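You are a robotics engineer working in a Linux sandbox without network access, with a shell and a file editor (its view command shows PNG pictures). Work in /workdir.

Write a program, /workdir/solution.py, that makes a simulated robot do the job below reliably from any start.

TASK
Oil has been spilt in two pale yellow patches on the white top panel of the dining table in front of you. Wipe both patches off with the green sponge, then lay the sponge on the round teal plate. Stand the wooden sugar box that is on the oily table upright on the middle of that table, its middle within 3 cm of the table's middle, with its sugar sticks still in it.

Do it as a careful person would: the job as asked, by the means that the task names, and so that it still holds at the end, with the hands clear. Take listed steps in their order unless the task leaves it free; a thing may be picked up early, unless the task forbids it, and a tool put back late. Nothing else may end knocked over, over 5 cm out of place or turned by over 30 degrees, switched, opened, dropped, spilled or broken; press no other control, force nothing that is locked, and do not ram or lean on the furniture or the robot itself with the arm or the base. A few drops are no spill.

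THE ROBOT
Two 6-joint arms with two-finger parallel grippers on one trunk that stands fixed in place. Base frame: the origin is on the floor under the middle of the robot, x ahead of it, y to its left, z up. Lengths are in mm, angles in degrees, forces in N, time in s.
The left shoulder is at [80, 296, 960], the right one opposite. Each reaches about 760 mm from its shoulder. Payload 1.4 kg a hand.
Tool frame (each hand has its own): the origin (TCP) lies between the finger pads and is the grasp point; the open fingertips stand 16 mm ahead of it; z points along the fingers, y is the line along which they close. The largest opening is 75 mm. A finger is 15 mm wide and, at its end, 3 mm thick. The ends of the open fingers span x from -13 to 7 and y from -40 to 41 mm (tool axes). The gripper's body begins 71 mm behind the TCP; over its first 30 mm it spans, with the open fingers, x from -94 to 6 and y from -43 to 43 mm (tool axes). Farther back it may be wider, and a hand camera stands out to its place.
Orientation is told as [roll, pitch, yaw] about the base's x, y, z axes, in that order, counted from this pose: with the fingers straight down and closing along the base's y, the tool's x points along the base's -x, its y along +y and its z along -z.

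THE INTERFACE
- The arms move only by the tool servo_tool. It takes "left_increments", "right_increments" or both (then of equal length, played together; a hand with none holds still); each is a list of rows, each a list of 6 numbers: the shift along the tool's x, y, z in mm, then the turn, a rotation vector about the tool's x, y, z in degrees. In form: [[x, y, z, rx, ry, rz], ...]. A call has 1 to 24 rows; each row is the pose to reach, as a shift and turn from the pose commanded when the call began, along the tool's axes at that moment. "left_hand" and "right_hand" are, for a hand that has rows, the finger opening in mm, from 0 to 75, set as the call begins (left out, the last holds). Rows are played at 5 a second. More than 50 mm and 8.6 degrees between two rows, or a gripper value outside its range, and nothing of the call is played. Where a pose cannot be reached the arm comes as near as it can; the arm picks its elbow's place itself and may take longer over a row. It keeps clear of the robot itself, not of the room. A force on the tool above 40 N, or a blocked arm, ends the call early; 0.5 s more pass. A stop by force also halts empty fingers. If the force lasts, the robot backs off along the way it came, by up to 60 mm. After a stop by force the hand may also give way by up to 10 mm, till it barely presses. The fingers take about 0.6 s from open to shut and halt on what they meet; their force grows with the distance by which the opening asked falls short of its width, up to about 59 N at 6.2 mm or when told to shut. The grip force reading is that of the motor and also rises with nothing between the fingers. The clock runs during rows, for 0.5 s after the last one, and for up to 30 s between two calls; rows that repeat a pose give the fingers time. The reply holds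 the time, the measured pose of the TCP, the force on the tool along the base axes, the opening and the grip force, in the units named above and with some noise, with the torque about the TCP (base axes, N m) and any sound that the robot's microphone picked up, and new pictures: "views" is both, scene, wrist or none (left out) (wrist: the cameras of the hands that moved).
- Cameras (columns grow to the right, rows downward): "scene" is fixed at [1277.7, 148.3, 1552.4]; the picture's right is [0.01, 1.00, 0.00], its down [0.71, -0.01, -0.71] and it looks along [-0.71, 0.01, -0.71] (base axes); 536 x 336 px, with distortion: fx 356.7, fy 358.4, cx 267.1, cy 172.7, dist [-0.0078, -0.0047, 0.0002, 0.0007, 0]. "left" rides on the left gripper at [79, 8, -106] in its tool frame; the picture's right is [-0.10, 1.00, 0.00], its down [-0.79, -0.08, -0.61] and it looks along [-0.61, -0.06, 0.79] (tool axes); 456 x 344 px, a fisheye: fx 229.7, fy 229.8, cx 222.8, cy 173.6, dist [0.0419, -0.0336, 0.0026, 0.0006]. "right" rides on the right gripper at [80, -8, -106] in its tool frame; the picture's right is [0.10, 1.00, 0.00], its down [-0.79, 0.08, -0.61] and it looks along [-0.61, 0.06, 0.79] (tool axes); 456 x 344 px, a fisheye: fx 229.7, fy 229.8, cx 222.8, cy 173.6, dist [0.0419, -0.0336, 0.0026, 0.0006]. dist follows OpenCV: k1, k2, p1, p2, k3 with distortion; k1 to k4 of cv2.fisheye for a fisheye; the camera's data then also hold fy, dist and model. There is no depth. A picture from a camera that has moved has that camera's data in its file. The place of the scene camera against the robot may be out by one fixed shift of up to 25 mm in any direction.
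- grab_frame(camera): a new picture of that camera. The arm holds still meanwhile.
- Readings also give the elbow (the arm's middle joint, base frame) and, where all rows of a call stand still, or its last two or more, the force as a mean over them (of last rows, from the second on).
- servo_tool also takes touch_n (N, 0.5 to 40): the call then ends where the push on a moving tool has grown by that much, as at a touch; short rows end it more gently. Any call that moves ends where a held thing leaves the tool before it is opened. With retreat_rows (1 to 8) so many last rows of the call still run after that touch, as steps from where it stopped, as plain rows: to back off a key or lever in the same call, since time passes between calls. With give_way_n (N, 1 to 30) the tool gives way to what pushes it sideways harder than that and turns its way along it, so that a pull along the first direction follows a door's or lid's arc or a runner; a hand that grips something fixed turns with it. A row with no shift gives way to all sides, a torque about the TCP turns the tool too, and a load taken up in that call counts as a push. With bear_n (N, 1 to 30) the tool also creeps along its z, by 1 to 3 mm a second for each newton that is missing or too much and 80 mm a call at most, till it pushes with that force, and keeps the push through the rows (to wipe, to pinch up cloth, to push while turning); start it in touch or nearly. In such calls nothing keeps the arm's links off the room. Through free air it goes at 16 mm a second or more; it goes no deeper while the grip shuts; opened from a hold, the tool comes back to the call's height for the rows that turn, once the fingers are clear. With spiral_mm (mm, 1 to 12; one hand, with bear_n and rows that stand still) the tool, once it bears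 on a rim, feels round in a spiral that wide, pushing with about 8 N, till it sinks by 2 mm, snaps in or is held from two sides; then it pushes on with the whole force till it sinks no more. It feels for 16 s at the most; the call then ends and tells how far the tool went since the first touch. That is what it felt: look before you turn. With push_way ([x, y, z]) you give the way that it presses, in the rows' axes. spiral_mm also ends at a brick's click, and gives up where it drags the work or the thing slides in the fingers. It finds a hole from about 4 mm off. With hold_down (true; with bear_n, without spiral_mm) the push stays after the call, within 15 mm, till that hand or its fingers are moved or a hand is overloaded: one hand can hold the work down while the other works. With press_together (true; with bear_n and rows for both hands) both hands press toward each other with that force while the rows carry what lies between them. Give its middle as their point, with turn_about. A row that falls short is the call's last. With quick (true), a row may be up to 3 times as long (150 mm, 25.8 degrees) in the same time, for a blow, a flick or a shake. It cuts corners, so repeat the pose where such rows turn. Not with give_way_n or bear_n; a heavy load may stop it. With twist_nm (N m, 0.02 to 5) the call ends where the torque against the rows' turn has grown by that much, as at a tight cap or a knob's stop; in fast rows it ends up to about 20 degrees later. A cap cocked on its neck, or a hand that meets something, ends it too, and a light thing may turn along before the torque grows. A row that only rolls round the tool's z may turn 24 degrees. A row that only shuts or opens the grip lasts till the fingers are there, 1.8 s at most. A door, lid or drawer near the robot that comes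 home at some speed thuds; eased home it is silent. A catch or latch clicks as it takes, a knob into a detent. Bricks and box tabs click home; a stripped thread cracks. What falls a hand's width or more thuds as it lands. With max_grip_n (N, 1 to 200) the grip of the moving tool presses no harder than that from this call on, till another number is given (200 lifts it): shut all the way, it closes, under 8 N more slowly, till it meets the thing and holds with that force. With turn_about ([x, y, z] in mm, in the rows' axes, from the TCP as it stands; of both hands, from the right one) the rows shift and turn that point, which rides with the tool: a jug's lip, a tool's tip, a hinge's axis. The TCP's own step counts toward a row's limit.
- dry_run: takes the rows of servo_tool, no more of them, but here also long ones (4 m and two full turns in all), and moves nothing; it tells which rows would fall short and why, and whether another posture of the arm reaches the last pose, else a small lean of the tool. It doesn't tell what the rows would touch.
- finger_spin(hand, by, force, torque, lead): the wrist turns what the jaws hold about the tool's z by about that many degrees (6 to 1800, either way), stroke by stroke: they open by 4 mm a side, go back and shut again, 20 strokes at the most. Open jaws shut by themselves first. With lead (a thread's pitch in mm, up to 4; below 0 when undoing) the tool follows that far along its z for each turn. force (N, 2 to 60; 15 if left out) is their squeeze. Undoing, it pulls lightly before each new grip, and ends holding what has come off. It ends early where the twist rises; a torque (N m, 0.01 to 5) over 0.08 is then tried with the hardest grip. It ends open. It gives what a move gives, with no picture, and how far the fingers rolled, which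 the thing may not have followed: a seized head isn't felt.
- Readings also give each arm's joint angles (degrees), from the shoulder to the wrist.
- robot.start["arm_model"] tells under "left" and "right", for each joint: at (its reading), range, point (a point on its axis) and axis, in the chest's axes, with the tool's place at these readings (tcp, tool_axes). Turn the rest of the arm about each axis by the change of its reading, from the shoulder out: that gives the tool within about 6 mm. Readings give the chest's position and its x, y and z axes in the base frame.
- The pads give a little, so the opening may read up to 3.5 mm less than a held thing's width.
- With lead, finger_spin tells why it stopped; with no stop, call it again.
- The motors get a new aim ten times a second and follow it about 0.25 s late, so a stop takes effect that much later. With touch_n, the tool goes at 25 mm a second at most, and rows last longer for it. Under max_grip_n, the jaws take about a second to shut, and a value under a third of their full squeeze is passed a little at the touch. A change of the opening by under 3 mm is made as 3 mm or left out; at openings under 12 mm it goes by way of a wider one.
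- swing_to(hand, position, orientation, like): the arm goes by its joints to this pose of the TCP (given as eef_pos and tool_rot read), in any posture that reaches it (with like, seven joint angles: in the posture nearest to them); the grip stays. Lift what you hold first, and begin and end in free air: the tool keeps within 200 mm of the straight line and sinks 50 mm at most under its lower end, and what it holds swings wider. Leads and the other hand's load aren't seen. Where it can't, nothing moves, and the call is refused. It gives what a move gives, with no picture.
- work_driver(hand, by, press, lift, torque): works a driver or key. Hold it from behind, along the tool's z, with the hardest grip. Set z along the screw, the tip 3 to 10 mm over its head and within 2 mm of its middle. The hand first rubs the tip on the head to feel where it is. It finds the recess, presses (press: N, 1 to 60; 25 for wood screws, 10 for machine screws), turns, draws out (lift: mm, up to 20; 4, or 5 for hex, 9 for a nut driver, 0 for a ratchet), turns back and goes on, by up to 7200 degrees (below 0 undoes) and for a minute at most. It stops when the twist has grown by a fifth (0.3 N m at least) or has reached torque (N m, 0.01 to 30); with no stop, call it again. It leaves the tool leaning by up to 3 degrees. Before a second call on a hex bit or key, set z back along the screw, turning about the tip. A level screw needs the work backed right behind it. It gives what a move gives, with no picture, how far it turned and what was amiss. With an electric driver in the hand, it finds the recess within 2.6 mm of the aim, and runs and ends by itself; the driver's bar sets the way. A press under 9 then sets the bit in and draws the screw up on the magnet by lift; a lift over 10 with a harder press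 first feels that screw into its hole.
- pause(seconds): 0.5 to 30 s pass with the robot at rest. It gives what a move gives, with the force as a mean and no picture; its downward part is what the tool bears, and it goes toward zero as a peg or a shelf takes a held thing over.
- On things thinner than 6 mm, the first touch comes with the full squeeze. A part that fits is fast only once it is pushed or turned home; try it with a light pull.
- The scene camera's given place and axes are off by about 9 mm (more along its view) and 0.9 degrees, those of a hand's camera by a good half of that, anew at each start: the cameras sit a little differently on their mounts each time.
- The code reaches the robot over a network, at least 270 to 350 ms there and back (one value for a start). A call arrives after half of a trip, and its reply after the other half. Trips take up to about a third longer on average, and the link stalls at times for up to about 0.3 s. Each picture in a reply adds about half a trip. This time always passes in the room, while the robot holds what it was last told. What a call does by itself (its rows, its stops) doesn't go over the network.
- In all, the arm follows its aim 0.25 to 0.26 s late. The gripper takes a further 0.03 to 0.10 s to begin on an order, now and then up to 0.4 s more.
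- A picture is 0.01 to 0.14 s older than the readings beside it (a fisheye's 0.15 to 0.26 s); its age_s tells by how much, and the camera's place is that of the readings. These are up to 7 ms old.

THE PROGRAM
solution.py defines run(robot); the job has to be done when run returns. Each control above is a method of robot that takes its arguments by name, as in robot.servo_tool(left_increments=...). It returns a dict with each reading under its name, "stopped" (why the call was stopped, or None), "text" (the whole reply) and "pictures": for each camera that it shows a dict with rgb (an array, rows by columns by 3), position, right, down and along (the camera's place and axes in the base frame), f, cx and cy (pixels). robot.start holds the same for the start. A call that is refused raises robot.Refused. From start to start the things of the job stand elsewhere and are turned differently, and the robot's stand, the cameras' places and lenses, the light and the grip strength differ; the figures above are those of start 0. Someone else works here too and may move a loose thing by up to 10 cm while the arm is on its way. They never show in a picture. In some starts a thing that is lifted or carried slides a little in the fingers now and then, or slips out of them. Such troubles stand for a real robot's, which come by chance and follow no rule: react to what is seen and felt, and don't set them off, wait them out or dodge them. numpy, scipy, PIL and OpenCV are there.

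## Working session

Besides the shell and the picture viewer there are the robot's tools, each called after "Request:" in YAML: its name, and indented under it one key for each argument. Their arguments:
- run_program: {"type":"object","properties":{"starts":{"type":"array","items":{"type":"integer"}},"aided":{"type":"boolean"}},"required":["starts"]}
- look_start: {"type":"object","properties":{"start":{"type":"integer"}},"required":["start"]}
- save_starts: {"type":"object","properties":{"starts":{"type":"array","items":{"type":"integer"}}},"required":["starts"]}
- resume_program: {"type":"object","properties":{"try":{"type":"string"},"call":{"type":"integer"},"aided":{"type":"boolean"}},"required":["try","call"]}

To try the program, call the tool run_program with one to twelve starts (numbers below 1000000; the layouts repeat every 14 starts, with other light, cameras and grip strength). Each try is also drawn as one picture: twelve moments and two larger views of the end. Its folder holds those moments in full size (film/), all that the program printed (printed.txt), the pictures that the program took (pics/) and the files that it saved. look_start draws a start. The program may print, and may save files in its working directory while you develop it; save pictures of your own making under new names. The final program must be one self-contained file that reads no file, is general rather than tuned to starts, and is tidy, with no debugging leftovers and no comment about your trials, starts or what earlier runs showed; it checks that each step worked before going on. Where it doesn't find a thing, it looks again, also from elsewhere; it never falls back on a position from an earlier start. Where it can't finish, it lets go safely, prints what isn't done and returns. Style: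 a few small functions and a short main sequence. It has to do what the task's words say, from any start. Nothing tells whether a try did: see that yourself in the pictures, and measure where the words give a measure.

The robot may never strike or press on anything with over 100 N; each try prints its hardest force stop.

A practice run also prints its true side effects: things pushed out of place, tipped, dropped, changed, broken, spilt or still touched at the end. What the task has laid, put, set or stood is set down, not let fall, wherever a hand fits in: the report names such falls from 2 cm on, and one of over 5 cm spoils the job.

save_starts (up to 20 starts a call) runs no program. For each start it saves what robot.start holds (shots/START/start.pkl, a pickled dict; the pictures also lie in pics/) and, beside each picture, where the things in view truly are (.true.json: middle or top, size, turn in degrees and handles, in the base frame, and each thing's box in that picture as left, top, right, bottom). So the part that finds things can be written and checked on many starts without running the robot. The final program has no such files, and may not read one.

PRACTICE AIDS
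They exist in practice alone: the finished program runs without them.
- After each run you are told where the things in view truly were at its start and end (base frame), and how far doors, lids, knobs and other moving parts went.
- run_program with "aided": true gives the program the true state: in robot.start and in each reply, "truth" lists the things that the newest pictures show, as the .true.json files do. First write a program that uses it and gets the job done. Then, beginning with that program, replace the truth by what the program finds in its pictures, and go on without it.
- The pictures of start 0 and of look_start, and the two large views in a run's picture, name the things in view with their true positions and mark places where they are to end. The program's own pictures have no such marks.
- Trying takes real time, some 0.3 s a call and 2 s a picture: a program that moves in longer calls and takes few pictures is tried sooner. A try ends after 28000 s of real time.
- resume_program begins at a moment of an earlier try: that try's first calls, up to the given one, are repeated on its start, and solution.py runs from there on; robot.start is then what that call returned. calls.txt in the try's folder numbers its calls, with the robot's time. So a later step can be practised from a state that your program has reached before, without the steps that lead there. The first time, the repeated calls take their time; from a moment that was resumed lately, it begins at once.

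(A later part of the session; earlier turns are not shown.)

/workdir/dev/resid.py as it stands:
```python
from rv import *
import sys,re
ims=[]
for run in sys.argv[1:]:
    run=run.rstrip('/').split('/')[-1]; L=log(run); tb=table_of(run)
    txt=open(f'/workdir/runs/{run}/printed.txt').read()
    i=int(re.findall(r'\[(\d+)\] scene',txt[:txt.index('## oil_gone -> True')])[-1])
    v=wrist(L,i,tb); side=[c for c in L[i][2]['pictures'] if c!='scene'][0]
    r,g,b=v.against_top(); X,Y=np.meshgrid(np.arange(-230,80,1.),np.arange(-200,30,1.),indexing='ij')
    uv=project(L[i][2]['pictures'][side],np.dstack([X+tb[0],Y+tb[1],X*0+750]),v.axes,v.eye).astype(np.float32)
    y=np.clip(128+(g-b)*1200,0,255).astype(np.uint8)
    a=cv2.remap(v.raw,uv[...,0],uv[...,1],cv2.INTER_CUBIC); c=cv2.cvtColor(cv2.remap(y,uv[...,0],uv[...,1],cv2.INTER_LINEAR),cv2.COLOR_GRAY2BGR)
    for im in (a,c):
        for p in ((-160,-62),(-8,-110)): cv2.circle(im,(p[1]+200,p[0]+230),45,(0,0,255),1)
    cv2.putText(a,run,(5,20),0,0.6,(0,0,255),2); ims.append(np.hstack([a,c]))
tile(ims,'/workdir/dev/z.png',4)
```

View /workdir/dev/z.png

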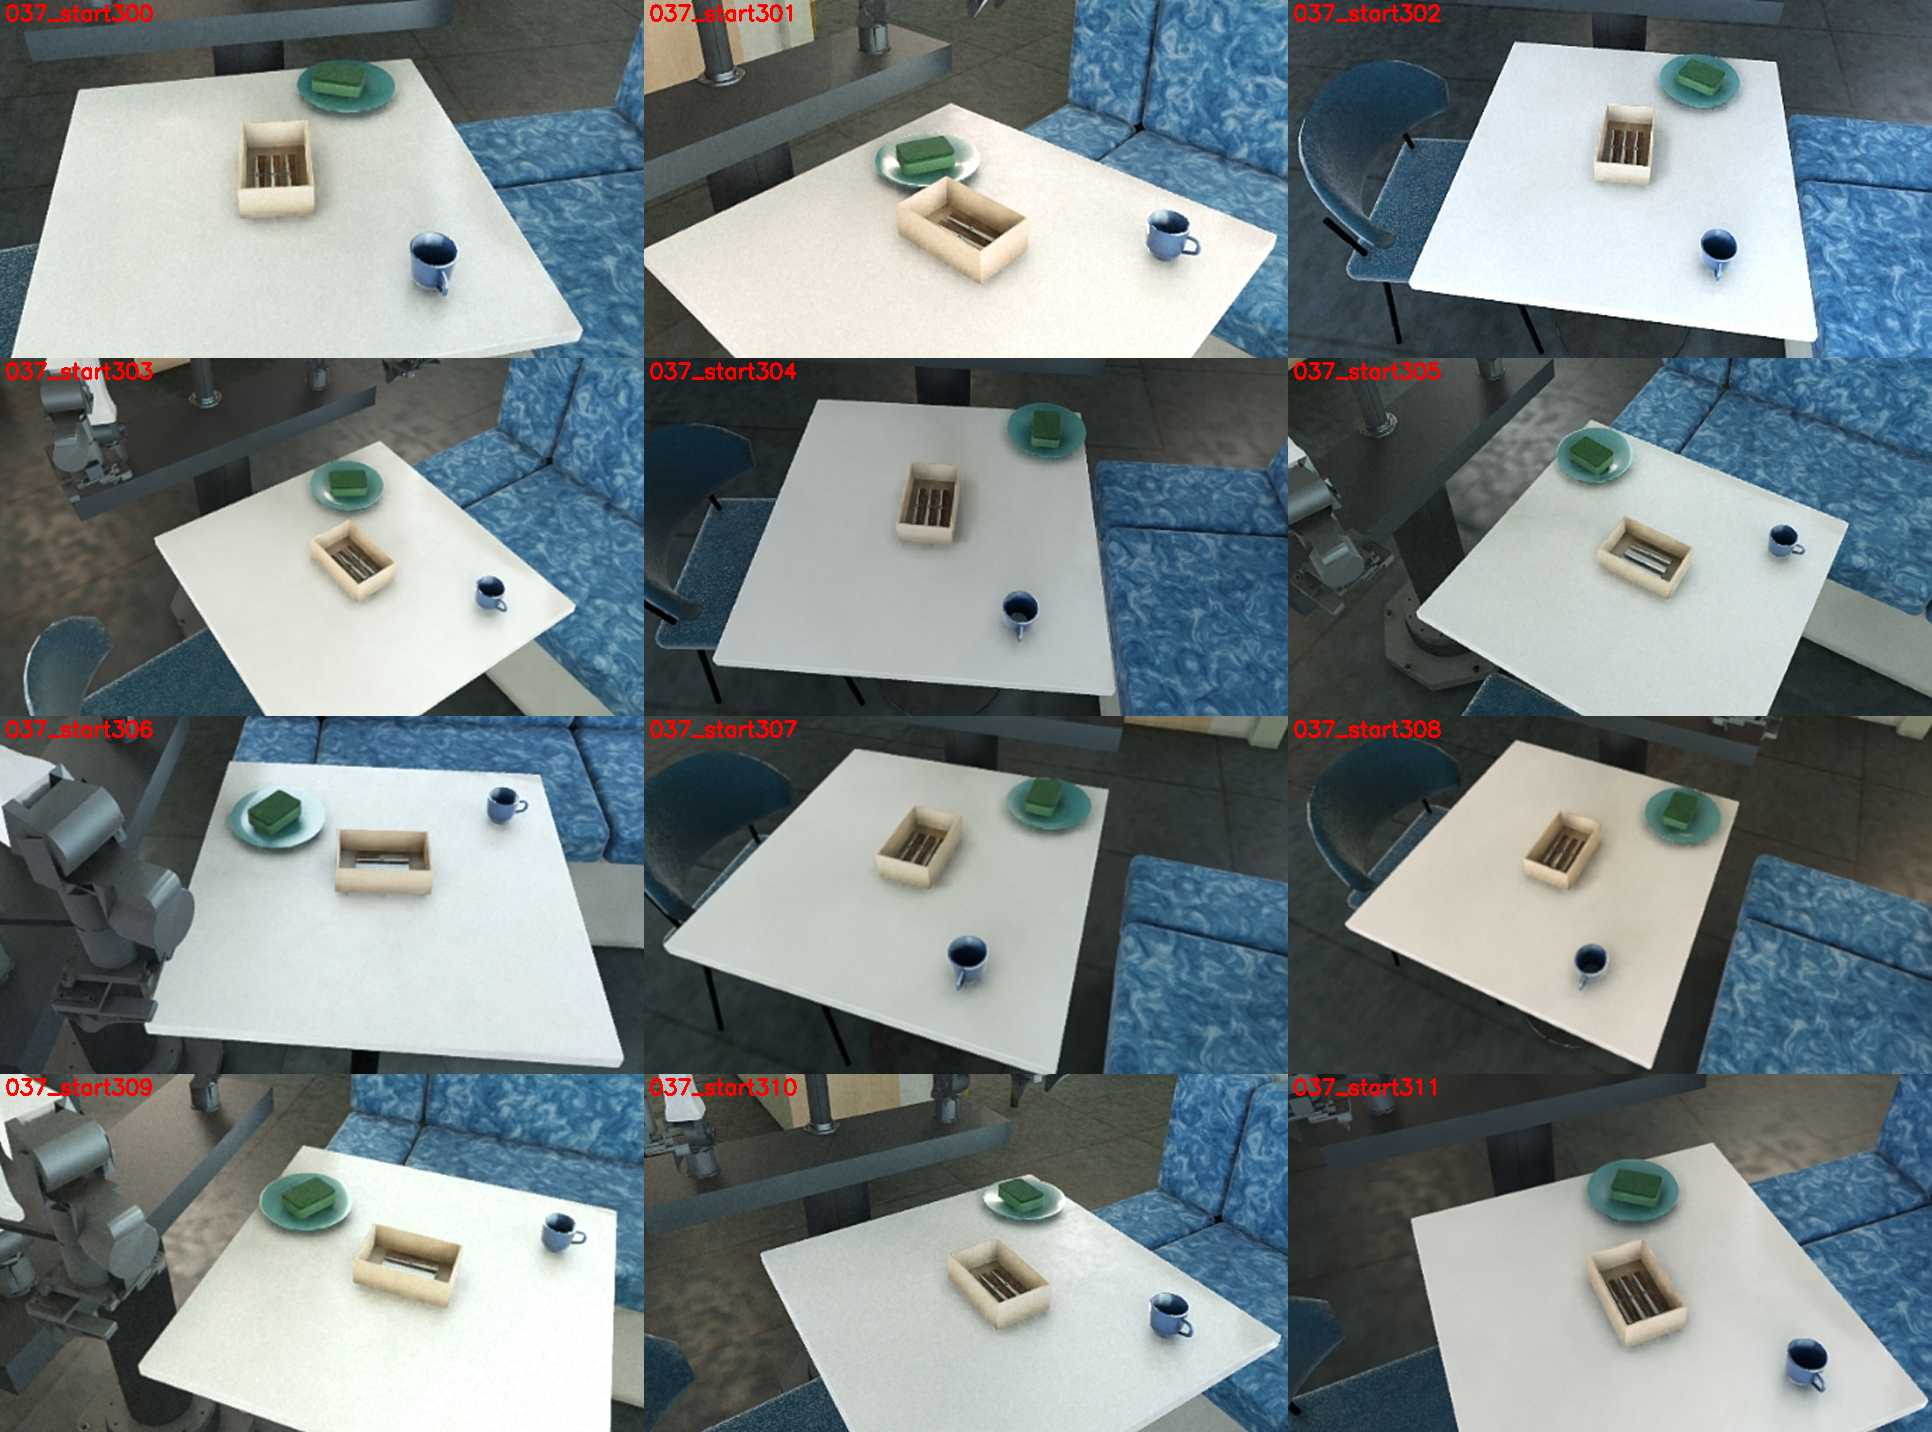

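```bash
cd /workdir/dev; export OMP_NUM_THREADS=1 OPENBLAS_NUM_THREADS=1; python3 resid.py ../runs/037*; cut -c1-210 ../runs/037_start304/printed.txt | sed -n 1,200p
```

```text
    mount left [2.7 1.6 1.8]
## oil_gone
    [1] scene  sponge [ 436 -142   -1] 0.94 plate [343 293   0] 0.93 box [617 220  -1] 0.94 table [592.4  47.1  -0.6] 
    oil scene [array([584., -63.]), array([433., -14.])]
## oil_gone -> False
## wipe_oil
## locate sponge
    [2] scene  sponge [ 436 -142   -1] 0.94 plate [343 292   3] 0.94 box [617 220  -1] 0.94 table [592.4  47.1  -0.6] 
## locate -> [ 435.56744505 -141.81365178  750.           -0.91309256]
  3 t3.5 l n5 [289.5 399.5 975.7] [0.5, 0.3, 0.2] F[-3.7, -3.5, -3.4] gap 75.1 0.1N 75  
  4 t6.3 r n10 [ 358.5 -175.2  900.2] [0.4, -9.7, 23.5] F[-5.1, -2.0, -1.0] gap 75.1 0.1N 75  
  5 t7.3 r n1 [ 358.6 -175.1  900.3] [0.4, -9.8, 23.5] F[-3.4, -2.2, 0.4] gap 75.1 0.0N  {'views': 'both'} 
    [5] scene  sponge [ 436 -142   -2] 0.95 plate [342 292   0] 0.93 box [617 220  -1] 0.95 table [592.4  47.1  -0.6] 
    mount right [ 1.7 -2.9 -2.6]
    [5] wrist sponge [ 445.3 -152.1  750.5    0.5] score 0.95
    offset right [  9.7 -10.2   0.5] clip 0.0
  6 t10.1 r n6 [ 413.2 -140.8  846.8] [-0.1, -30.7, 0.8] F[-1.8, -1.6, 1.8] gap 75.1 0.0N   
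  7 t11.2 r n1 [ 408.6 -142.7  842. ] [-0.1, -30.0, 0.4] F[1.0, -0.6, 1.2] gap 75.1 0.1N   
  8 t12.2 r n1 [ 408.6 -142.7  841.9] [-0.2, -30.0, 0.4] F[1.1, -0.2, 1.0] gap 75.1 0.0N  {'views': 'both'} 
    [8] scene  sponge [ 436 -142   -1] 0.94 plate [343 292  -1] 0.94 box [617 220  -1] 0.95 table [592.4  47.1  -0.6] 
    mount right [ 2.5 -2.8 -1.8]
    [8] wrist sponge [ 438.9 -143.2  748.2    1.6] score 0.95
    offset right [ 13.  -11.6  -1.3] clip 0.0
  9 t14.4 r n3 [ 410.6 -140.6  823.8] [0.0, -30.0, 1.2] F[0.7, 0.2, 1.5] gap 75.1 0.0N 75  
  10 t15.4 r n1 [ 412.1 -143.8  819.7] [-0.1, -29.6, 1.6] F[-2.2, 0.5, 2.2] gap 75.1 0.1N 75  
  11 t16.4 r n1 [ 413.1 -142.1  820.5] [-0.2, -30.0, 2.0] F[-1.5, -0.6, -0.8] gap 75.1 0.1N 75  
  12 t17.6 r n2 [ 418.5 -141.8  810.6] [0.3, -30.3, 1.6] F[-2.9, -1.0, 3.0] gap 75.1 0.1N 75  
  13 t19.4 r n4 [ 422.2 -143.2  782.7] [-0.1, -29.6, 1.5] F[-2.9, -0.4, 2.4] gap 75.1 0.2N 75  
  14 t20.4 r n1 [ 422.9 -142.4  783.6] [0.0, -29.7, 1.5] F[-3.2, -2.1, -0.8] gap 75.1 0.0N 75  
  15 t21.8 r n3 [ 429.3 -141.   776.1] [0.1, -30.0, 1.5] F[-2.6, -0.2, 2.5] gap 75.1 0.2N 75  
  16 t28.2 r n8 [ 435.4 -138.6  779.1] [0.4, -31.4, 1.3] F[-1.5, -1.6, 2.9] gap 26.2 9.0N 0 {'max_grip_n': 15} 
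    [17] scene  sponge [ 439 -136   -1] 0.91 plate [343 293   2] 0.93 box [617 220   0] 0.95 table [592.4  47.1  -0.6] 
## wipe
  18 t31.3 r n3 [ 432.2 -140.7  788.8] [-0.6, -29.0, 1.9] F[6.2, 2.9, -2.1] gap 22.1 8.6N   
  19 t32.8 r n2 [ 434.3 -139.9  795.7] [-0.1, -29.6, 1.7] F[2.5, 2.4, -2.7] gap 8.4 5.4N   
Setback: the sponge slipped out of the fingers
## let_go
## release
  20 t35.2 r n6 [ 434.1 -139.4  796.2] [0.0, -29.6, 1.7] F[0.0, -1.0, -1.8] gap 75.1 0.0N 75  
  21 t37.6 r n8 [ 413.6 -141.4  862.1] [-0.1, -29.4, 1.9] F[3.8, 2.4, -1.6] gap 75.1 0.1N   
  22 t38.7 r n1 [ 413.5 -141.1  862.1] [-0.1, -29.4, 1.9] F[0.4, -0.6, -3.3] gap 75.1 0.1N  {'views': 'both'} 
    [22] scene  sponge [ 437 -115   -1] 0.96 plate [344 293   2] 0.94 box [617 220  -1] 0.94 table [592.4  47.1  -0.6] 
    mount right [ 2.3 -2.9 -2.5]
    offset right [ 13.  -11.6  -1.3] clip 0.05
    loom 0.95
  23 t40.8 r n3 [ 412.7 -141.9  932.3] [0.2, -30.3, 1.5] F[0.2, -0.8, -2.9] gap 75.1 0.0N 75  
  24 t43.2 r n8 [ 274.1 -384.1  985.1] [0.2, -1.1, -0.6] F[-4.2, 2.3, -2.8] gap 75.1 0.1N 75  
## oil_gone
## oil_gone -> False
## wipe_oil
## locate sponge
    [25] scene  sponge [ 437 -115   -1] 0.96 plate [342 292   0] 0.92 box [617 220  -1] 0.94 table [592.4  47.1  -0.6] 
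## locate -> [ 436.75914289 -115.13036015  750.           -1.26407533]
  26 t46.6 r n9 [ 361.  -150.8  901. ] [0.3, -9.4, 25.0] F[-5.5, -2.9, -2.2] gap 75.1 0.0N 75  
  27 t47.6 r n1 [ 361.  -150.8  901.1] [0.3, -9.4, 25.0] F[-3.2, -3.0, -0.6] gap 75.1 0.0N  {'views': 'both'} 
    [27] scene  sponge [ 437 -115   -1] 0.96 plate [343 293   2] 0.93 box [617 220  -1] 0.94 table [592.4  47.1  -0.6] 
    mount right [ 1.8 -2.7 -2.3]
    [27] wrist sponge [ 433.  -114.8  750.6    1.6] score 0.95
    offset right [  9.2 -11.1  -0.6] clip 0.0
  28 t50.5 r n6 [ 413.1 -115.5  846.4] [0.3, -30.5, 1.5] F[-0.5, 0.1, 1.6] gap 75.1 0.2N   
  29 t51.5 r n1 [ 413.  -115.5  846.4] [0.3, -30.5, 1.6] F[0.5, 0.1, 1.0] gap 75.1 0.1N  {'views': 'both'} 
    [29] scene  sponge [ 437 -115   -1] 0.95 plate [343 293   2] 0.94 box [617 220  -1] 0.94 table [592.4  47.1  -0.6] 
    mount right [ 2.7 -3.  -2.6]
    [29] wrist sponge [ 441.5 -116.2  749.1    2.6] score 0.95
    offset right [ 14.1 -12.   -1.6] clip 0.0
  30 t53.8 r n3 [ 414.2 -114.1  822.1] [-0.1, -30.5, 2.1] F[-2.9, 0.3, 2.2] gap 75.1 0.1N 75  
  31 t55.0 r n2 [ 416.5 -118.2  806.7] [-0.6, -29.4, 2.9] F[-2.1, -0.4, 1.6] gap 75.1 0.0N 75  
  32 t56.0 r n1 [ 419.4 -116.7  807.3] [0.0, -30.1, 2.6] F[1.6, 2.3, 0.5] gap 75.1 0.1N 75  
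  33 t57.5 r n3 [ 424.2 -115.3  784.2] [0.1, -30.0, 2.5] F[-2.0, -0.5, 1.6] gap 75.1 0.0N 75  
  34 t58.9 r n3 [ 428.3 -115.8  774.4] [0.1, -29.8, 2.4] F[-4.7, -2.0, 3.1] gap 75.1 0.0N 75  
  35 t65.3 r n8 [ 434.5 -113.3  776.5] [0.5, -30.7, 2.4] F[0.3, 1.5, 3.6] gap 28.9 9.8N 0 {'max_grip_n': 15} 
    [36] scene  sponge [ 442 -110   -3] 0.92 plate [343 293   0] 0.93 box [616 220  -1] 0.95 table [592.4  47.1  -0.6] 
## wipe
  37 t68.2 r n3 [ 429.1 -115.2  784.4] [-0.5, -28.8, 3.0] F[0.1, 0.5, -2.0] gap 26.2 9.1N   
  38 t69.5 r n2 [ 432.4 -114.4  793.2] [-0.1, -29.4, 2.8] F[1.3, 0.4, -2.7] gap 26.2 9.4N   
  39 t72.6 r n11 [593.9 -93.2 809.6] [-0.1, -31.3, 22.8] F[-9.9, -2.5, 0.7] gap 26.2 9.4N   
  40 t73.8 r n2 [590.7 -95.9 797.3] [-0.1, -30.5, 23.0] F[-7.0, -1.6, 1.5] gap 26.2 9.2N   
  41 t75.2 r n3 [586.5 -98.5 784.6] [0.1, -29.9, 23.2] F[-2.8, -0.1, 1.9] gap 26.2 9.7N   
  42 t78.0 r n10 [588.8 -97.6 778.5] [0.0, -30.6, 23.3] F[-9.5, -3.4, 4.3] gap 26.5 10.0N  {'bear_n': 3.0} 
  43 t80.2 r n7 [577.7 -48.7 778.4] [-1.9, -32.7, 23.2] F[-6.2, -6.1, 5.3] gap 26.2 9.6N  {'bear_n': 3.0} 
  44 t81.5 r n2 [573.2 -34.5 777.9] [-2.1, -33.1, 23.1] F[-4.8, -6.3, 5.3] gap 26.5 9.9N  {'bear_n': 3.0} 
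  45 t83.7 r n7 [585.7 -57.9 776.5] [3.1, -33.6, 23.1] F[2.2, 4.0, 4.5] gap 26.5 10.6N  {'bear_n': 3.0} 
  46 t85.3 r n4 [602.7 -92.1 776.3] [2.7, -34.2, 23.3] F[-7.2, 0.8, 5.5] gap 26.5 10.4N  {'bear_n': 3.0} 
  47 t87.5 r n7 [595.  -69.8 774.4] [-3.3, -34.5, 23.1] F[-3.0, -5.2, 6.8] gap 26.5 11.6N  {'bear_n': 3.0} 
  48 t89.4 r n5 [579.5 -26.5 775.2] [-2.7, -35.2, 23.0] F[-1.7, -5.1, 5.7] gap 26.5 10.9N  {'bear_n': 3.0} 
  49 t91.7 r n7 [588.9 -45.  773.2] [3.9, -35.4, 23.3] F[-1.9, 3.2, 6.8] gap 26.5 11.1N  {'bear_n': 3.0} 
  50 t93.5 r n5 [612.  -93.  774.1] [3.0, -36.0, 23.4] F[-7.2, 1.3, 6.2] gap 26.5 10.4N  {'bear_n': 3.0} 
  51 t95.1 r n4 [608.  -82.  772.1] [-0.2, -36.1, 23.3] F[3.6, 0.0, 6.2] gap 26.7 11.3N  {'bear_n': 3.0} 
  52 t96.5 r n3 [605.5 -74.4 771.8] [-3.4, -36.2, 23.1] F[4.5, -1.7, 6.7] gap 26.7 11.3N  {'bear_n': 3.0} 
  53 t97.8 r n2 [600.7 -62.2 771.9] [-4.4, -36.4, 23.1] F[-2.2, -5.0, 6.1] gap 26.5 11.7N  {'bear_n': 3.0} 
  54 t99.0 r n2 [594.3 -59.  775.5] [-4.0, -35.3, 23.5] F[3.7, -2.3, 1.8] gap 26.5 10.6N   
  55 t100.3 r n2 [579.6 -52.4 780.8] [-2.1, -32.5, 23.4] F[8.9, 3.0, -1.2] gap 26.2 10.3N   
  56 t101.5 r n2 [565.7 -53.3 784.9] [-0.9, -29.1, 23.4] F[-4.8, -2.9, -0.7] gap 26.2 9.4N   
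    [57] scene  sponge [574 -55  24] 0.85 plate [343 293   2] 0.93 box [617 220   0] 0.94 table [592.4  47.1  -0.6] 
## wipe
  58 t103.7 r n2 [562.5 -49.7 793.6] [0.4, -29.3, 22.9] F[4.9, 2.0, -1.8] gap 26.2 9.0N   
  59 t104.7 r n1 [563.2 -51.3 793.5] [0.4, -29.3, 22.7] F[-2.7, -1.6, -1.5] gap 26.2 9.1N   
  60 t107.1 r n8 [447.  -47.  795.5] [-0.2, -30.3, 36.1] F[7.0, 3.0, -2.2] gap 26.2 9.3N   
  61 t108.6 r n3 [442.9 -48.9 789. ] [0.3, -30.6, 36.6] F[2.5, 1.8, -0.7] gap 26.2 9.1N   
  62 t111.4 r n10 [447.9 -45.4 779.1] [0.0, -32.3, 36.8] F[-0.4, -0.5, 4.1] gap 26.2 10.4N  {'bear_n': 3.0} 
  63 t113.6 r n7 [421.    2.6 777.9] [-2.1, -34.2, 37.1] F[-1.8, -4.9, 5.6] gap 26.2 9.6N  {'bear_n': 3.0} 
  64 t114.8 r n2 [416.1  11.2 777.3] [-2.3, -34.6, 37.0] F[-0.4, -4.8, 5.6] gap 26.5 9.9N  {'bear_n': 3.0} 
  65 t117.1 r n7 [438.5 -13.7 775.5] [3.0, -35.1, 36.7] F[-2.9, 1.6, 4.3] gap 26.5 10.5N  {'bear_n': 3.0} 
  66 t118.6 r n3 [459.5 -37.1 775.1] [2.5, -35.7, 36.9] F[-6.3, 1.3, 5.0] gap 26.5 10.2N  {'bear_n': 3.0} 
  67 t120.8 r n7 [439.3  -5.6 775. ] [-3.0, -36.2, 37.3] F[2.2, -2.9, 5.7] gap 26.5 10.7N  {'bear_n': 3.0} 
  68 t122.2 r n3 [423.6  16.4 774.8] [-3.1, -36.6, 37.0] F[0.9, -3.0, 5.4] gap 26.5 10.6N  {'bear_n': 3.0} 
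  69 t124.4 r n7 [441.7  -4.6 773.7] [3.4, -36.7, 36.7] F[-5.3, 0.3, 6.8] gap 26.5 10.2N  {'bear_n': 3.0} 
  70 t126.0 r n4 [464.7 -32.1 773.7] [3.0, -37.3, 37.0] F[-4.6, 1.8, 5.3] gap 26.5 10.5N  {'bear_n': 3.0} 
  71 t127.6 r n4 [458.4 -22.5 772.7] [-0.5, -37.2, 37.2] F[0.8, -0.5, 6.1] gap 26.5 10.9N  {'bear_n': 3.0} 
  72 t129.1 r n3 [453.9 -16.5 772.4] [-3.6, -37.3, 37.2] F[3.2, -3.2, 4.4] gap 26.5 11.2N  {'bear_n': 3.0} 
  73 t130.3 r n2 [446.2  -4.6 773. ] [-3.8, -37.6, 37.3] F[2.4, -3.3, 7.6] gap 26.5 11.0N  {'bear_n': 3.0} 
  74 t131.5 r n2 [437.9  -5.  777.1] [-2.9, -36.0, 37.4] F[4.6, -0.3, 0.3] gap 26.5 9.8N   
  75 t132.8 r n2 [419.3  -7.3 782.8] [-1.1, -32.2, 37.3] F[3.3, 2.4, -1.8] gap 26.2 10.0N   
  76 t134.0 r n2 [409.1 -12.3 794.1] [-0.6, -29.9, 37.2] F[0.6, 0.1, -3.0] gap 26.2 10.0N   
  77 t135.0 r n1 [408.2 -10.6 794.7] [0.2, -30.0, 36.3] F[-1.4, -2.0, -0.9] gap 26.2 9.3N   
  78 t137.9 r n10 [ 430.8 -149.7  796.3] [0.9, -30.1, 19.2] F[6.7, 1.1, -2.9] gap 26.2 9.8N   
  79 t138.9 r n1 [ 431.5 -154.3  796.1] [0.4, -30.1, 19.4] F[2.6, 1.4, -1.2] gap 26.2 9.7N   
## oil_gone
  80 t142.8 l n14 [419.   28.7 971.5] [-0.7, -11.0, -37.5] F[3.7, -1.9, 3.1] gap 75.1 0.0N 75  
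  81 t143.8 l n1 [419.1  28.7 971.2] [-0.7, -11.0, -37.5] F[-1.0, 1.5, 0.9] gap 75.1 0.0N  {'views': 'both'} 
    [81] scene  sponge [ 426 -156   15] 0.86 plate [341 292   3] 0.94 box [617 220  -1] 0.95 table [592.4  47.1  -0.6] 
    [81] wrist plate [942.8 162.6 750.5   1.1] score 0.18
    [81] wrist box [622.4 213.7 749.3   1.1] score 0.96
    offset left [ 5.6 -6.2 -0.7] clip 0.0
  82 t147.9 l n10 [290.8 406.4 981.5] [0.4, 0.2, -0.5] F[0.6, 0.6, 0.4] gap 75.1 0.0N 75  
    oil scene []
    oil wrist []
## oil_gone -> True
## sponge_laid
## sponge_laid -> False
## lay_sponge
## locate plate
    [83] scene  sponge [ 426 -156   15] 0.86 plate [343 293   2] 0.94 box [618 220  -1] 0.93 table [592.4  47.1  -0.6] 
## locate -> [343.16678879 292.51042585 750.           2.25066622]
## pass_sponge
  84 t150.0 r n1 [ 432.4 -155.7  796. ] [-0.3, -30.2, 19.4] F[1.9, 0.3, -0.2] gap 26.2 8.9N   
  85 t152.6 r n9 [429.5 -31.1 799. ] [0.7, -30.9, -0.1] F[-4.9, -5.3, 0.5] gap 26.2 9.7N   
  86 t153.7 r n1 [428.6 -30.8 793.8] [-0.2, -30.0, 0.1] F[-3.3, -3.4, 0.8] gap 26.2 8.9N   
## put_down
  87 t155.1 r n3 [423.1 -28.4 786.9] [-0.2, -29.9, 0.1] F[-0.2, -0.8, 0.7] gap 26.2 9.3N   
  88 t157.9 r n10 [424.6 -26.7 780.7] [0.2, -30.5, -0.1] F[-0.4, -1.6, 4.6] gap 26.2 9.8N  {'bear_n': 1.5} 
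## release
  89 t160.1 r n6 [422.5 -28.4 773.5] [-0.1, -30.0, -0.1] F[-0.2, -0.2, 0.9] gap 74.5 0.0N 75  
  90 t162.6 r n8 [400.4 -30.7 830.5] [-0.6, -29.0, 0.2] F[-1.3, -2.7, -2.5] gap 74.5 0.0N   
  91 t163.6 r n1 [400.4 -30.5 830.7] [-0.6, -29.0, 0.2] F[0.4, 0.4, -1.6] gap 74.5 0.0N  {'views': 'both'} 
    [91] scene  sponge [398  -2 -36] 0.95 plate [343 292   2] 0.94 box [617 220   0] 0.93 table [592.4  47.1  -0.6] 
    mount right [ 2.5 -3.  -3.3]
    offset right [ 14.1 -12.   -1.6] clip 0.0
    loom 1.09
  92 t165.7 r n3 [399.1 -30.1 900.4] [0.0, -30.1, 0.1] F[1.4, -0.1, -3.2] gap 74.5 0.0N 75  
  93 t168.6 r n10 [ 274.  -385.7  984.7] [0.2, -0.9, -0.4] F[-6.8, 2.8, -3.4] gap 74.5 0.0N 75  
## sponge_laid
## locate plate
    [94] scene  sponge [397  -2 -35] 0.96 plate [343 293   0] 0.93 box [617 220  -1] 0.95 table [592.4  47.1  -0.6] 
## locate -> [343.37204605 292.70339011 750.           0.33606609]
## locate sponge
    [95] scene  sponge [397  -2 -36] 0.96 plate [342 292  -1] 0.93 box [617 220  -1] 0.94 table [592.4  47.1  -0.6] 
## locate -> [397.00079606  -1.88247408 750.         -36.46123328]
## sponge_laid -> False
## lay_sponge
## locate plate
    [96] scene  sponge [397  -2 -36] 0.96 plate [342 292   4] 0.93 box [617 220   0] 0.93 table [592.4  47.1  -0.6] 
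## locate -> [341.54250593 292.16951484 750.           4.0700609 ]
## locate sponge
    [97] scene  sponge [397  -2 -35] 0.97 plate [343 293   2] 0.93 box [617 220   0] 0.93 table [592.4  47.1  -0.6] 
## locate -> [397.211283    -1.88922992 750.         -34.97189111]
  98 t175.1 l n13 [335.9  54.5 901.7] [-0.2, -10.0, -43.1] F[-5.5, 5.5, -1.5] gap 75.1 0.0N 75  
  99 t176.1 l n1 [335.9  54.4 901.8] [-0.2, -10.0, -43.1] F[-2.7, 3.7, -0.5] gap 75.1 0.0N  {'views': 'both'} 
    [99] scene  sponge [397  -2 -37] 0.95 plate [341 292   3] 0.94 box [617 220   0] 0.94 table [592.4  47.1  -0.6] 
    mount left [3.2 2.3 1.7]
    [99] wrist sponge [398.8  -7.2 751.6 -33.3] score 0.94
    offset left [  7.2 -11.4   0.9] clip 0.02
  100 t178.5 l n4 [375.3  13.6 843.2] [0.3, -5.4, -33.9] F[-6.9, 7.7, -1.3] gap 75.1 0.1N   
  101 t179.5 l n1 [375.4  13.4 843.4] [0.3, -5.5, -33.9] F[-4.9, 4.8, 0.9] gap 75.1 0.1N  {'views': 'both'} 
    [101] scene  sponge [397  -2 -35] 0.96 plate [343 293   2] 0.94 box [617 220   0] 0.94 table [592.4  47.1  -0.6] 
    mount left [2.9 2.  1.4]
    [101] wrist sponge [401.1   1.5 754.4 -34.2] score 0.95
    offset left [11.1 -8.2  5.2] clip 0.02
  102 t181.5 l n2 [378.4   9.6 821.9] [0.1, -4.7, -33.7] F[-9.2, 8.7, 0.4] gap 75.1 0.1N 75  
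  103 t182.7 l n2 [381.7   8.2 809. ] [0.2, -4.7, -34.0] F[-4.8, 4.0, 0.7] gap 75.1 0.0N 75  
  104 t184.4 l n4 [388.4   4.3 785.7] [0.0, -5.3, -34.4] F[-2.3, 1.3, 0.7] gap 75.1 0.0N 75  
  105 t185.8 l n3 [390.2   3.6 774.2] [0.1, -5.1, -34.4] F[-7.3, 5.8, 0.8] gap 75.1 0.1N 75  
  106 t192.0 l n8 [392.8   1.9 774.3] [-0.2, -5.2, -34.3] F[3.6, -3.4, 1.7] gap 34.8 8.6N 0 {'max_grip_n': 15} 
  107 t194.4 l n5 [388.5   5.7 793.5] [0.1, -3.4, -34.2] F[1.5, -1.1, -3.1] gap 32.4 9.4N   
  108 t195.6 l n2 [393.8   1.2 810.5] [0.0, -4.9, -34.1] F[8.2, -7.1, -2.9] gap 32.4 9.2N   
  109 t200.4 l n20 [338.6 291.1 809.3] [-0.3, -5.2, -2.0] F[2.9, -0.8, -1.0] gap 32.4 9.4N   
    [110] scene  sponge [311 296  -3] 0.69 plate [341 292   3] 0.94 box [617 220   0] 0.93 table [592.4  47.1  -0.6] 
## put_down
  111 t202.8 l n4 [335.3 293.1 793.1] [-0.2, -6.3, -2.3] F[0.4, 0.1, 2.2] gap 32.4 9.4N   
  112 t205.7 l n10 [334.7 292.7 782. ] [-0.2, -6.2, -2.3] F[-0.4, 0.3, 2.1] gap 32.4 10.1N  {'bear_n': 1.5} 
## release
  113 t207.9 l n6 [334.6 293.1 781. ] [-0.1, -6.1, -2.5] F[-0.3, 0.5, 1.7] gap 74.8 0.0N 75  
  114 t210.3 l n8 [310.9 293.7 841.8] [-0.1, -4.2, -2.7] F[-0.9, 0.2, -2.4] gap 74.8 0.1N   
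  115 t211.3 l n1 [310.9 293.7 841.8] [-0.1, -4.2, -2.7] F[0.1, -0.4, -2.0] gap 74.8 0.0N  {'views': 'both'} 
    [115] scene  sponge [335 295  -4] 0.96 plate [342 292   3] 0.94 box [617 220   0] 0.93 table [592.4  47.1  -0.6] 
    mount left [2.5 1.7 1.9]
    offset left [11.1 -8.2  5.2] clip 0.0
    loom 1.0
  116 t213.5 l n3 [310.6 294.  911.4] [-0.1, -4.6, -2.4] F[-0.9, -0.4, -2.7] gap 74.8 0.1N 75  
  117 t215.2 l n4 [276.5 407.8 979.3] [0.0, -1.1, 0.2] F[-6.8, -4.2, -3.7] gap 74.8 0.1N 75  
```

View /workdir/dev/z.png

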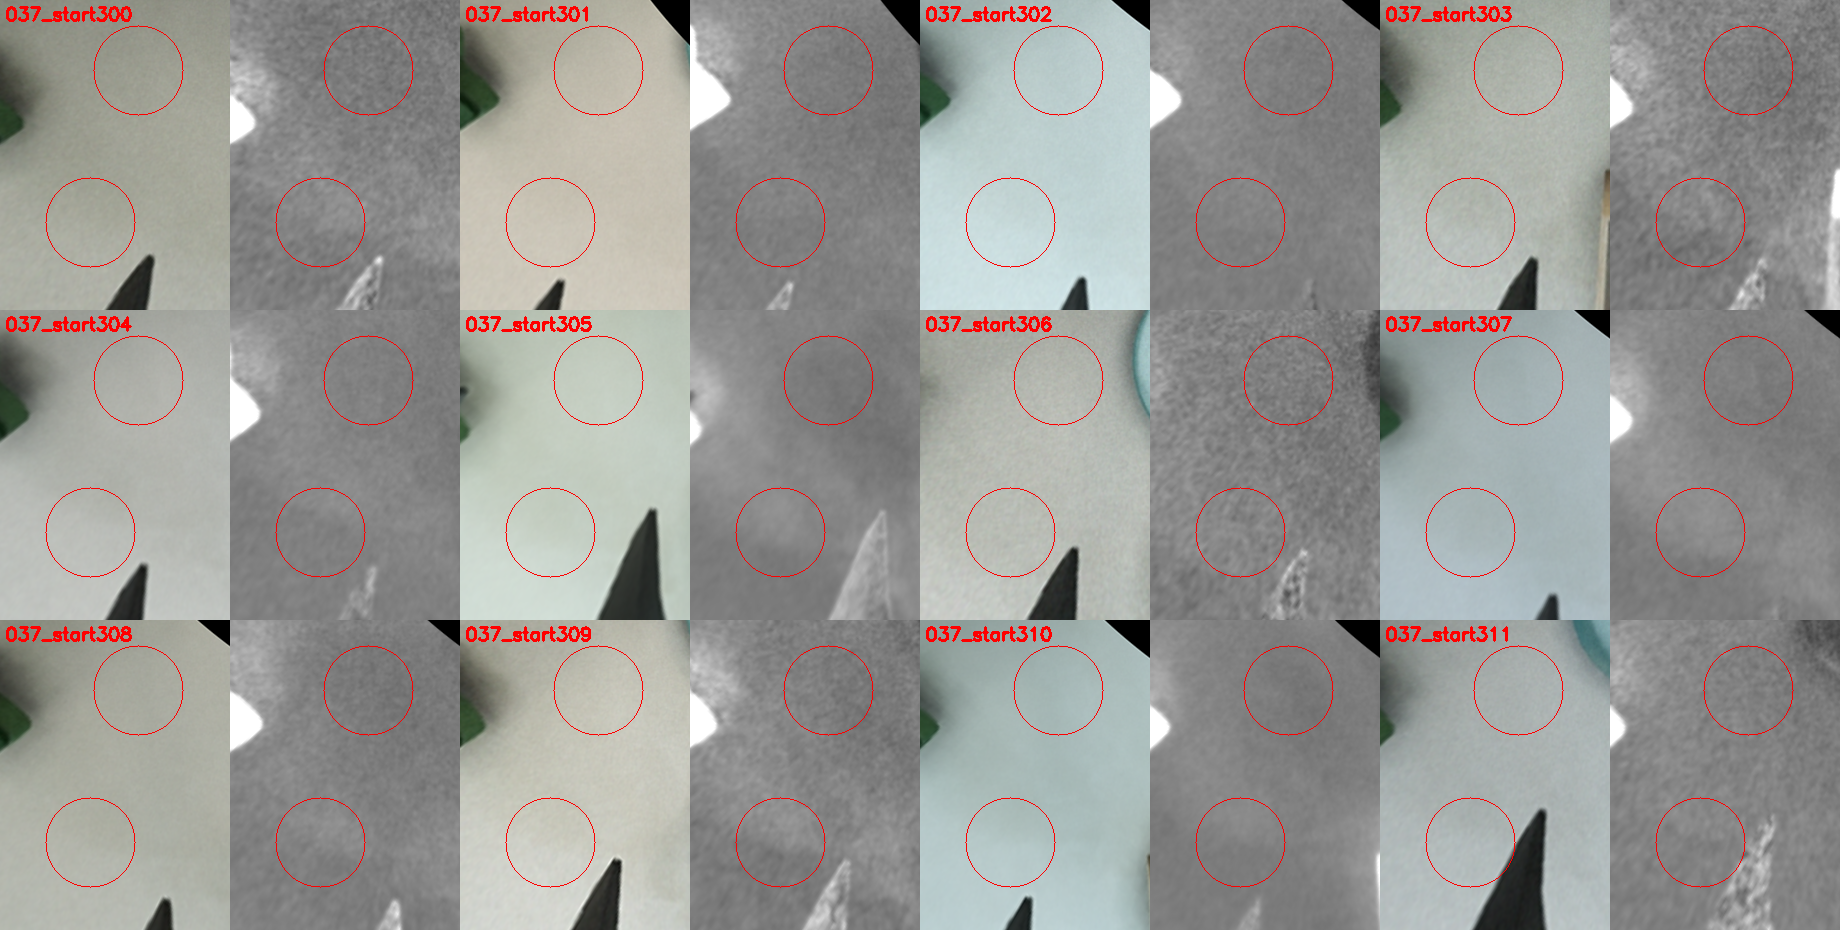

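```bash
cd /workdir; ls runs | cut -d_ -f1 | uniq -c | tr '\n' ' '; echo; for r in runs/*; do [ -f $r/calls.txt ] && echo $r $(grep -o "max_grip_n[^,}]*" $r/calls.txt | sort | uniq -c | tr -s ' ' | tr '\n' ' '); done | awk '{k=substr($1,6,3); if(k!=p) print; p=k}'; head -c 1500 runs/037_start304/calls.txt; cat dev/t_grip.py
```

```text
      2 002       1 005       3 006       2 007       1 008       4 009       1 010       1 011       6 012      12 013       2 014      12 015       8 016       3 017      12 018       1 020       1 021       1 022       1 023       1 024       1 025       1 026       1 027       1 028       6 034       1 035       8 036      12 037 
runs/002_start1
runs/005_start1
runs/006_start0
runs/007_start1
runs/008_start3
runs/009_start0
runs/010_start0
runs/011_start0
runs/012_start2
runs/013_start10
runs/014_start11
runs/015_start0
runs/016_start12
runs/017_start67
runs/018_start140
runs/020_start151
runs/021_start151
runs/022_start151
runs/023_start151
runs/024_start151
runs/025_start151
runs/026_start151
runs/027_start151
runs/028_start151
runs/034_start140
runs/035_start224
runs/036_start202
runs/037_start300
1 0.2 s grab_frame
2 1.2 s grab_frame
3 3.5 s servo_tool
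4 6.3 s servo_tool
5 7.3 s servo_tool
6 10.1 s servo_tool
7 11.2 s servo_tool
8 12.2 s servo_tool
9 14.4 s servo_tool
10 15.4 s servo_tool
11 16.4 s servo_tool
12 17.6 s servo_tool
13 19.4 s servo_tool
14 20.4 s servo_tool
15 21.8 s servo_tool
16 28.2 s servo_tool
17 28.5 s grab_frame
18 31.3 s servo_tool
19 32.8 s servo_tool
20 35.2 s servo_tool
21 37.6 s servo_tool
22 38.7 s servo_tool
23 40.8 s servo_tool
24 43.2 s servo_tool
25 43.6 s grab_frame
26 46.6 s servo_tool
27 47.6 s servo_tool
28 50.5 s servo_tool
29 51.5 s servo_tool
30 53.8 s servo_tool
31 55.0 s servo_tool
32 56.0 s servo_tool
33 57.5 s servo_tool
34 58.9 s servo_tool
35 65.3 s servo_tool
36 65.6 s grab_frame
37 68.2 s servo_tool
38 69.5 s servo_tool
39 72.6 s servo_tool
40 73.8 s servo_tool
41 75.2 s servo_tool
42 78.0 s servo_tool
43 80.2 s servo_tool
44 81.5 s servo_tool
45 83.7 s servo_tool
46 85.3 s servo_tool
47 87.5 s servo_tool
48 89.4 s servo_tool
49 91.7 s servo_tool
50 93.5 s servo_tool
51 95.1 s servo_tool
52 96.5 s servo_tool
53 97.8 s servo_tool
54 99.0 s servo_tool
55 100.3 s servo_tool
56 101.5 s servo_tool
57 101.8 s grab_frame
58 103.7 s servo_tool
59 104.7 s servo_tool
60 107.1 s servo_tool
61 108.6 s servo_tool
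62 111.4 s servo_tool
63 113.6 s servo_tool
64 114.8 s servo_tool
65 117.1 s servo_tool
66 118.6 s servo_tool
67 120.8 s servo_tool
68 122.2 s servo_tool
69 124.4 s servo_tool
70 126.0 s servo_tool
71 127.6 s servo_tool
72 129from geo import *
import see
ims=[]; E={'left':[],'right':[]}
for s in range(60):
  for h in ('left','right'):
    d=load(s); p=d['pictures'][h]; R=rpy(*d[h+'_tool_rot']); t=np.array(d[h+'_eef_pos'])
    v=see.View(p); e=see.mount_error(v,t,R)
    if e is None: continue
    E[h].append(e); v.eye+=R@e
    m=v.hidden.copy()
    for b in see.gripper_bodies(75): m|=v.covered_by(b@R.T+t)
    im=p['rgb'][:,:,::-1].copy(); im[m&~see.morph(m,cv2.MORPH_ERODE,3)]=(0,0,255); ims.append(im)
    if np.linalg.norm(e)>11: print(s,h,e.round(1))
for h in E: print(h,len(E[h]),np.mean(E[h],0).round(1),np.median(E[h],0).round(1),np.std(E[h],0).round(1))
tile(ims[::5][:9],'m1.png',3)
```

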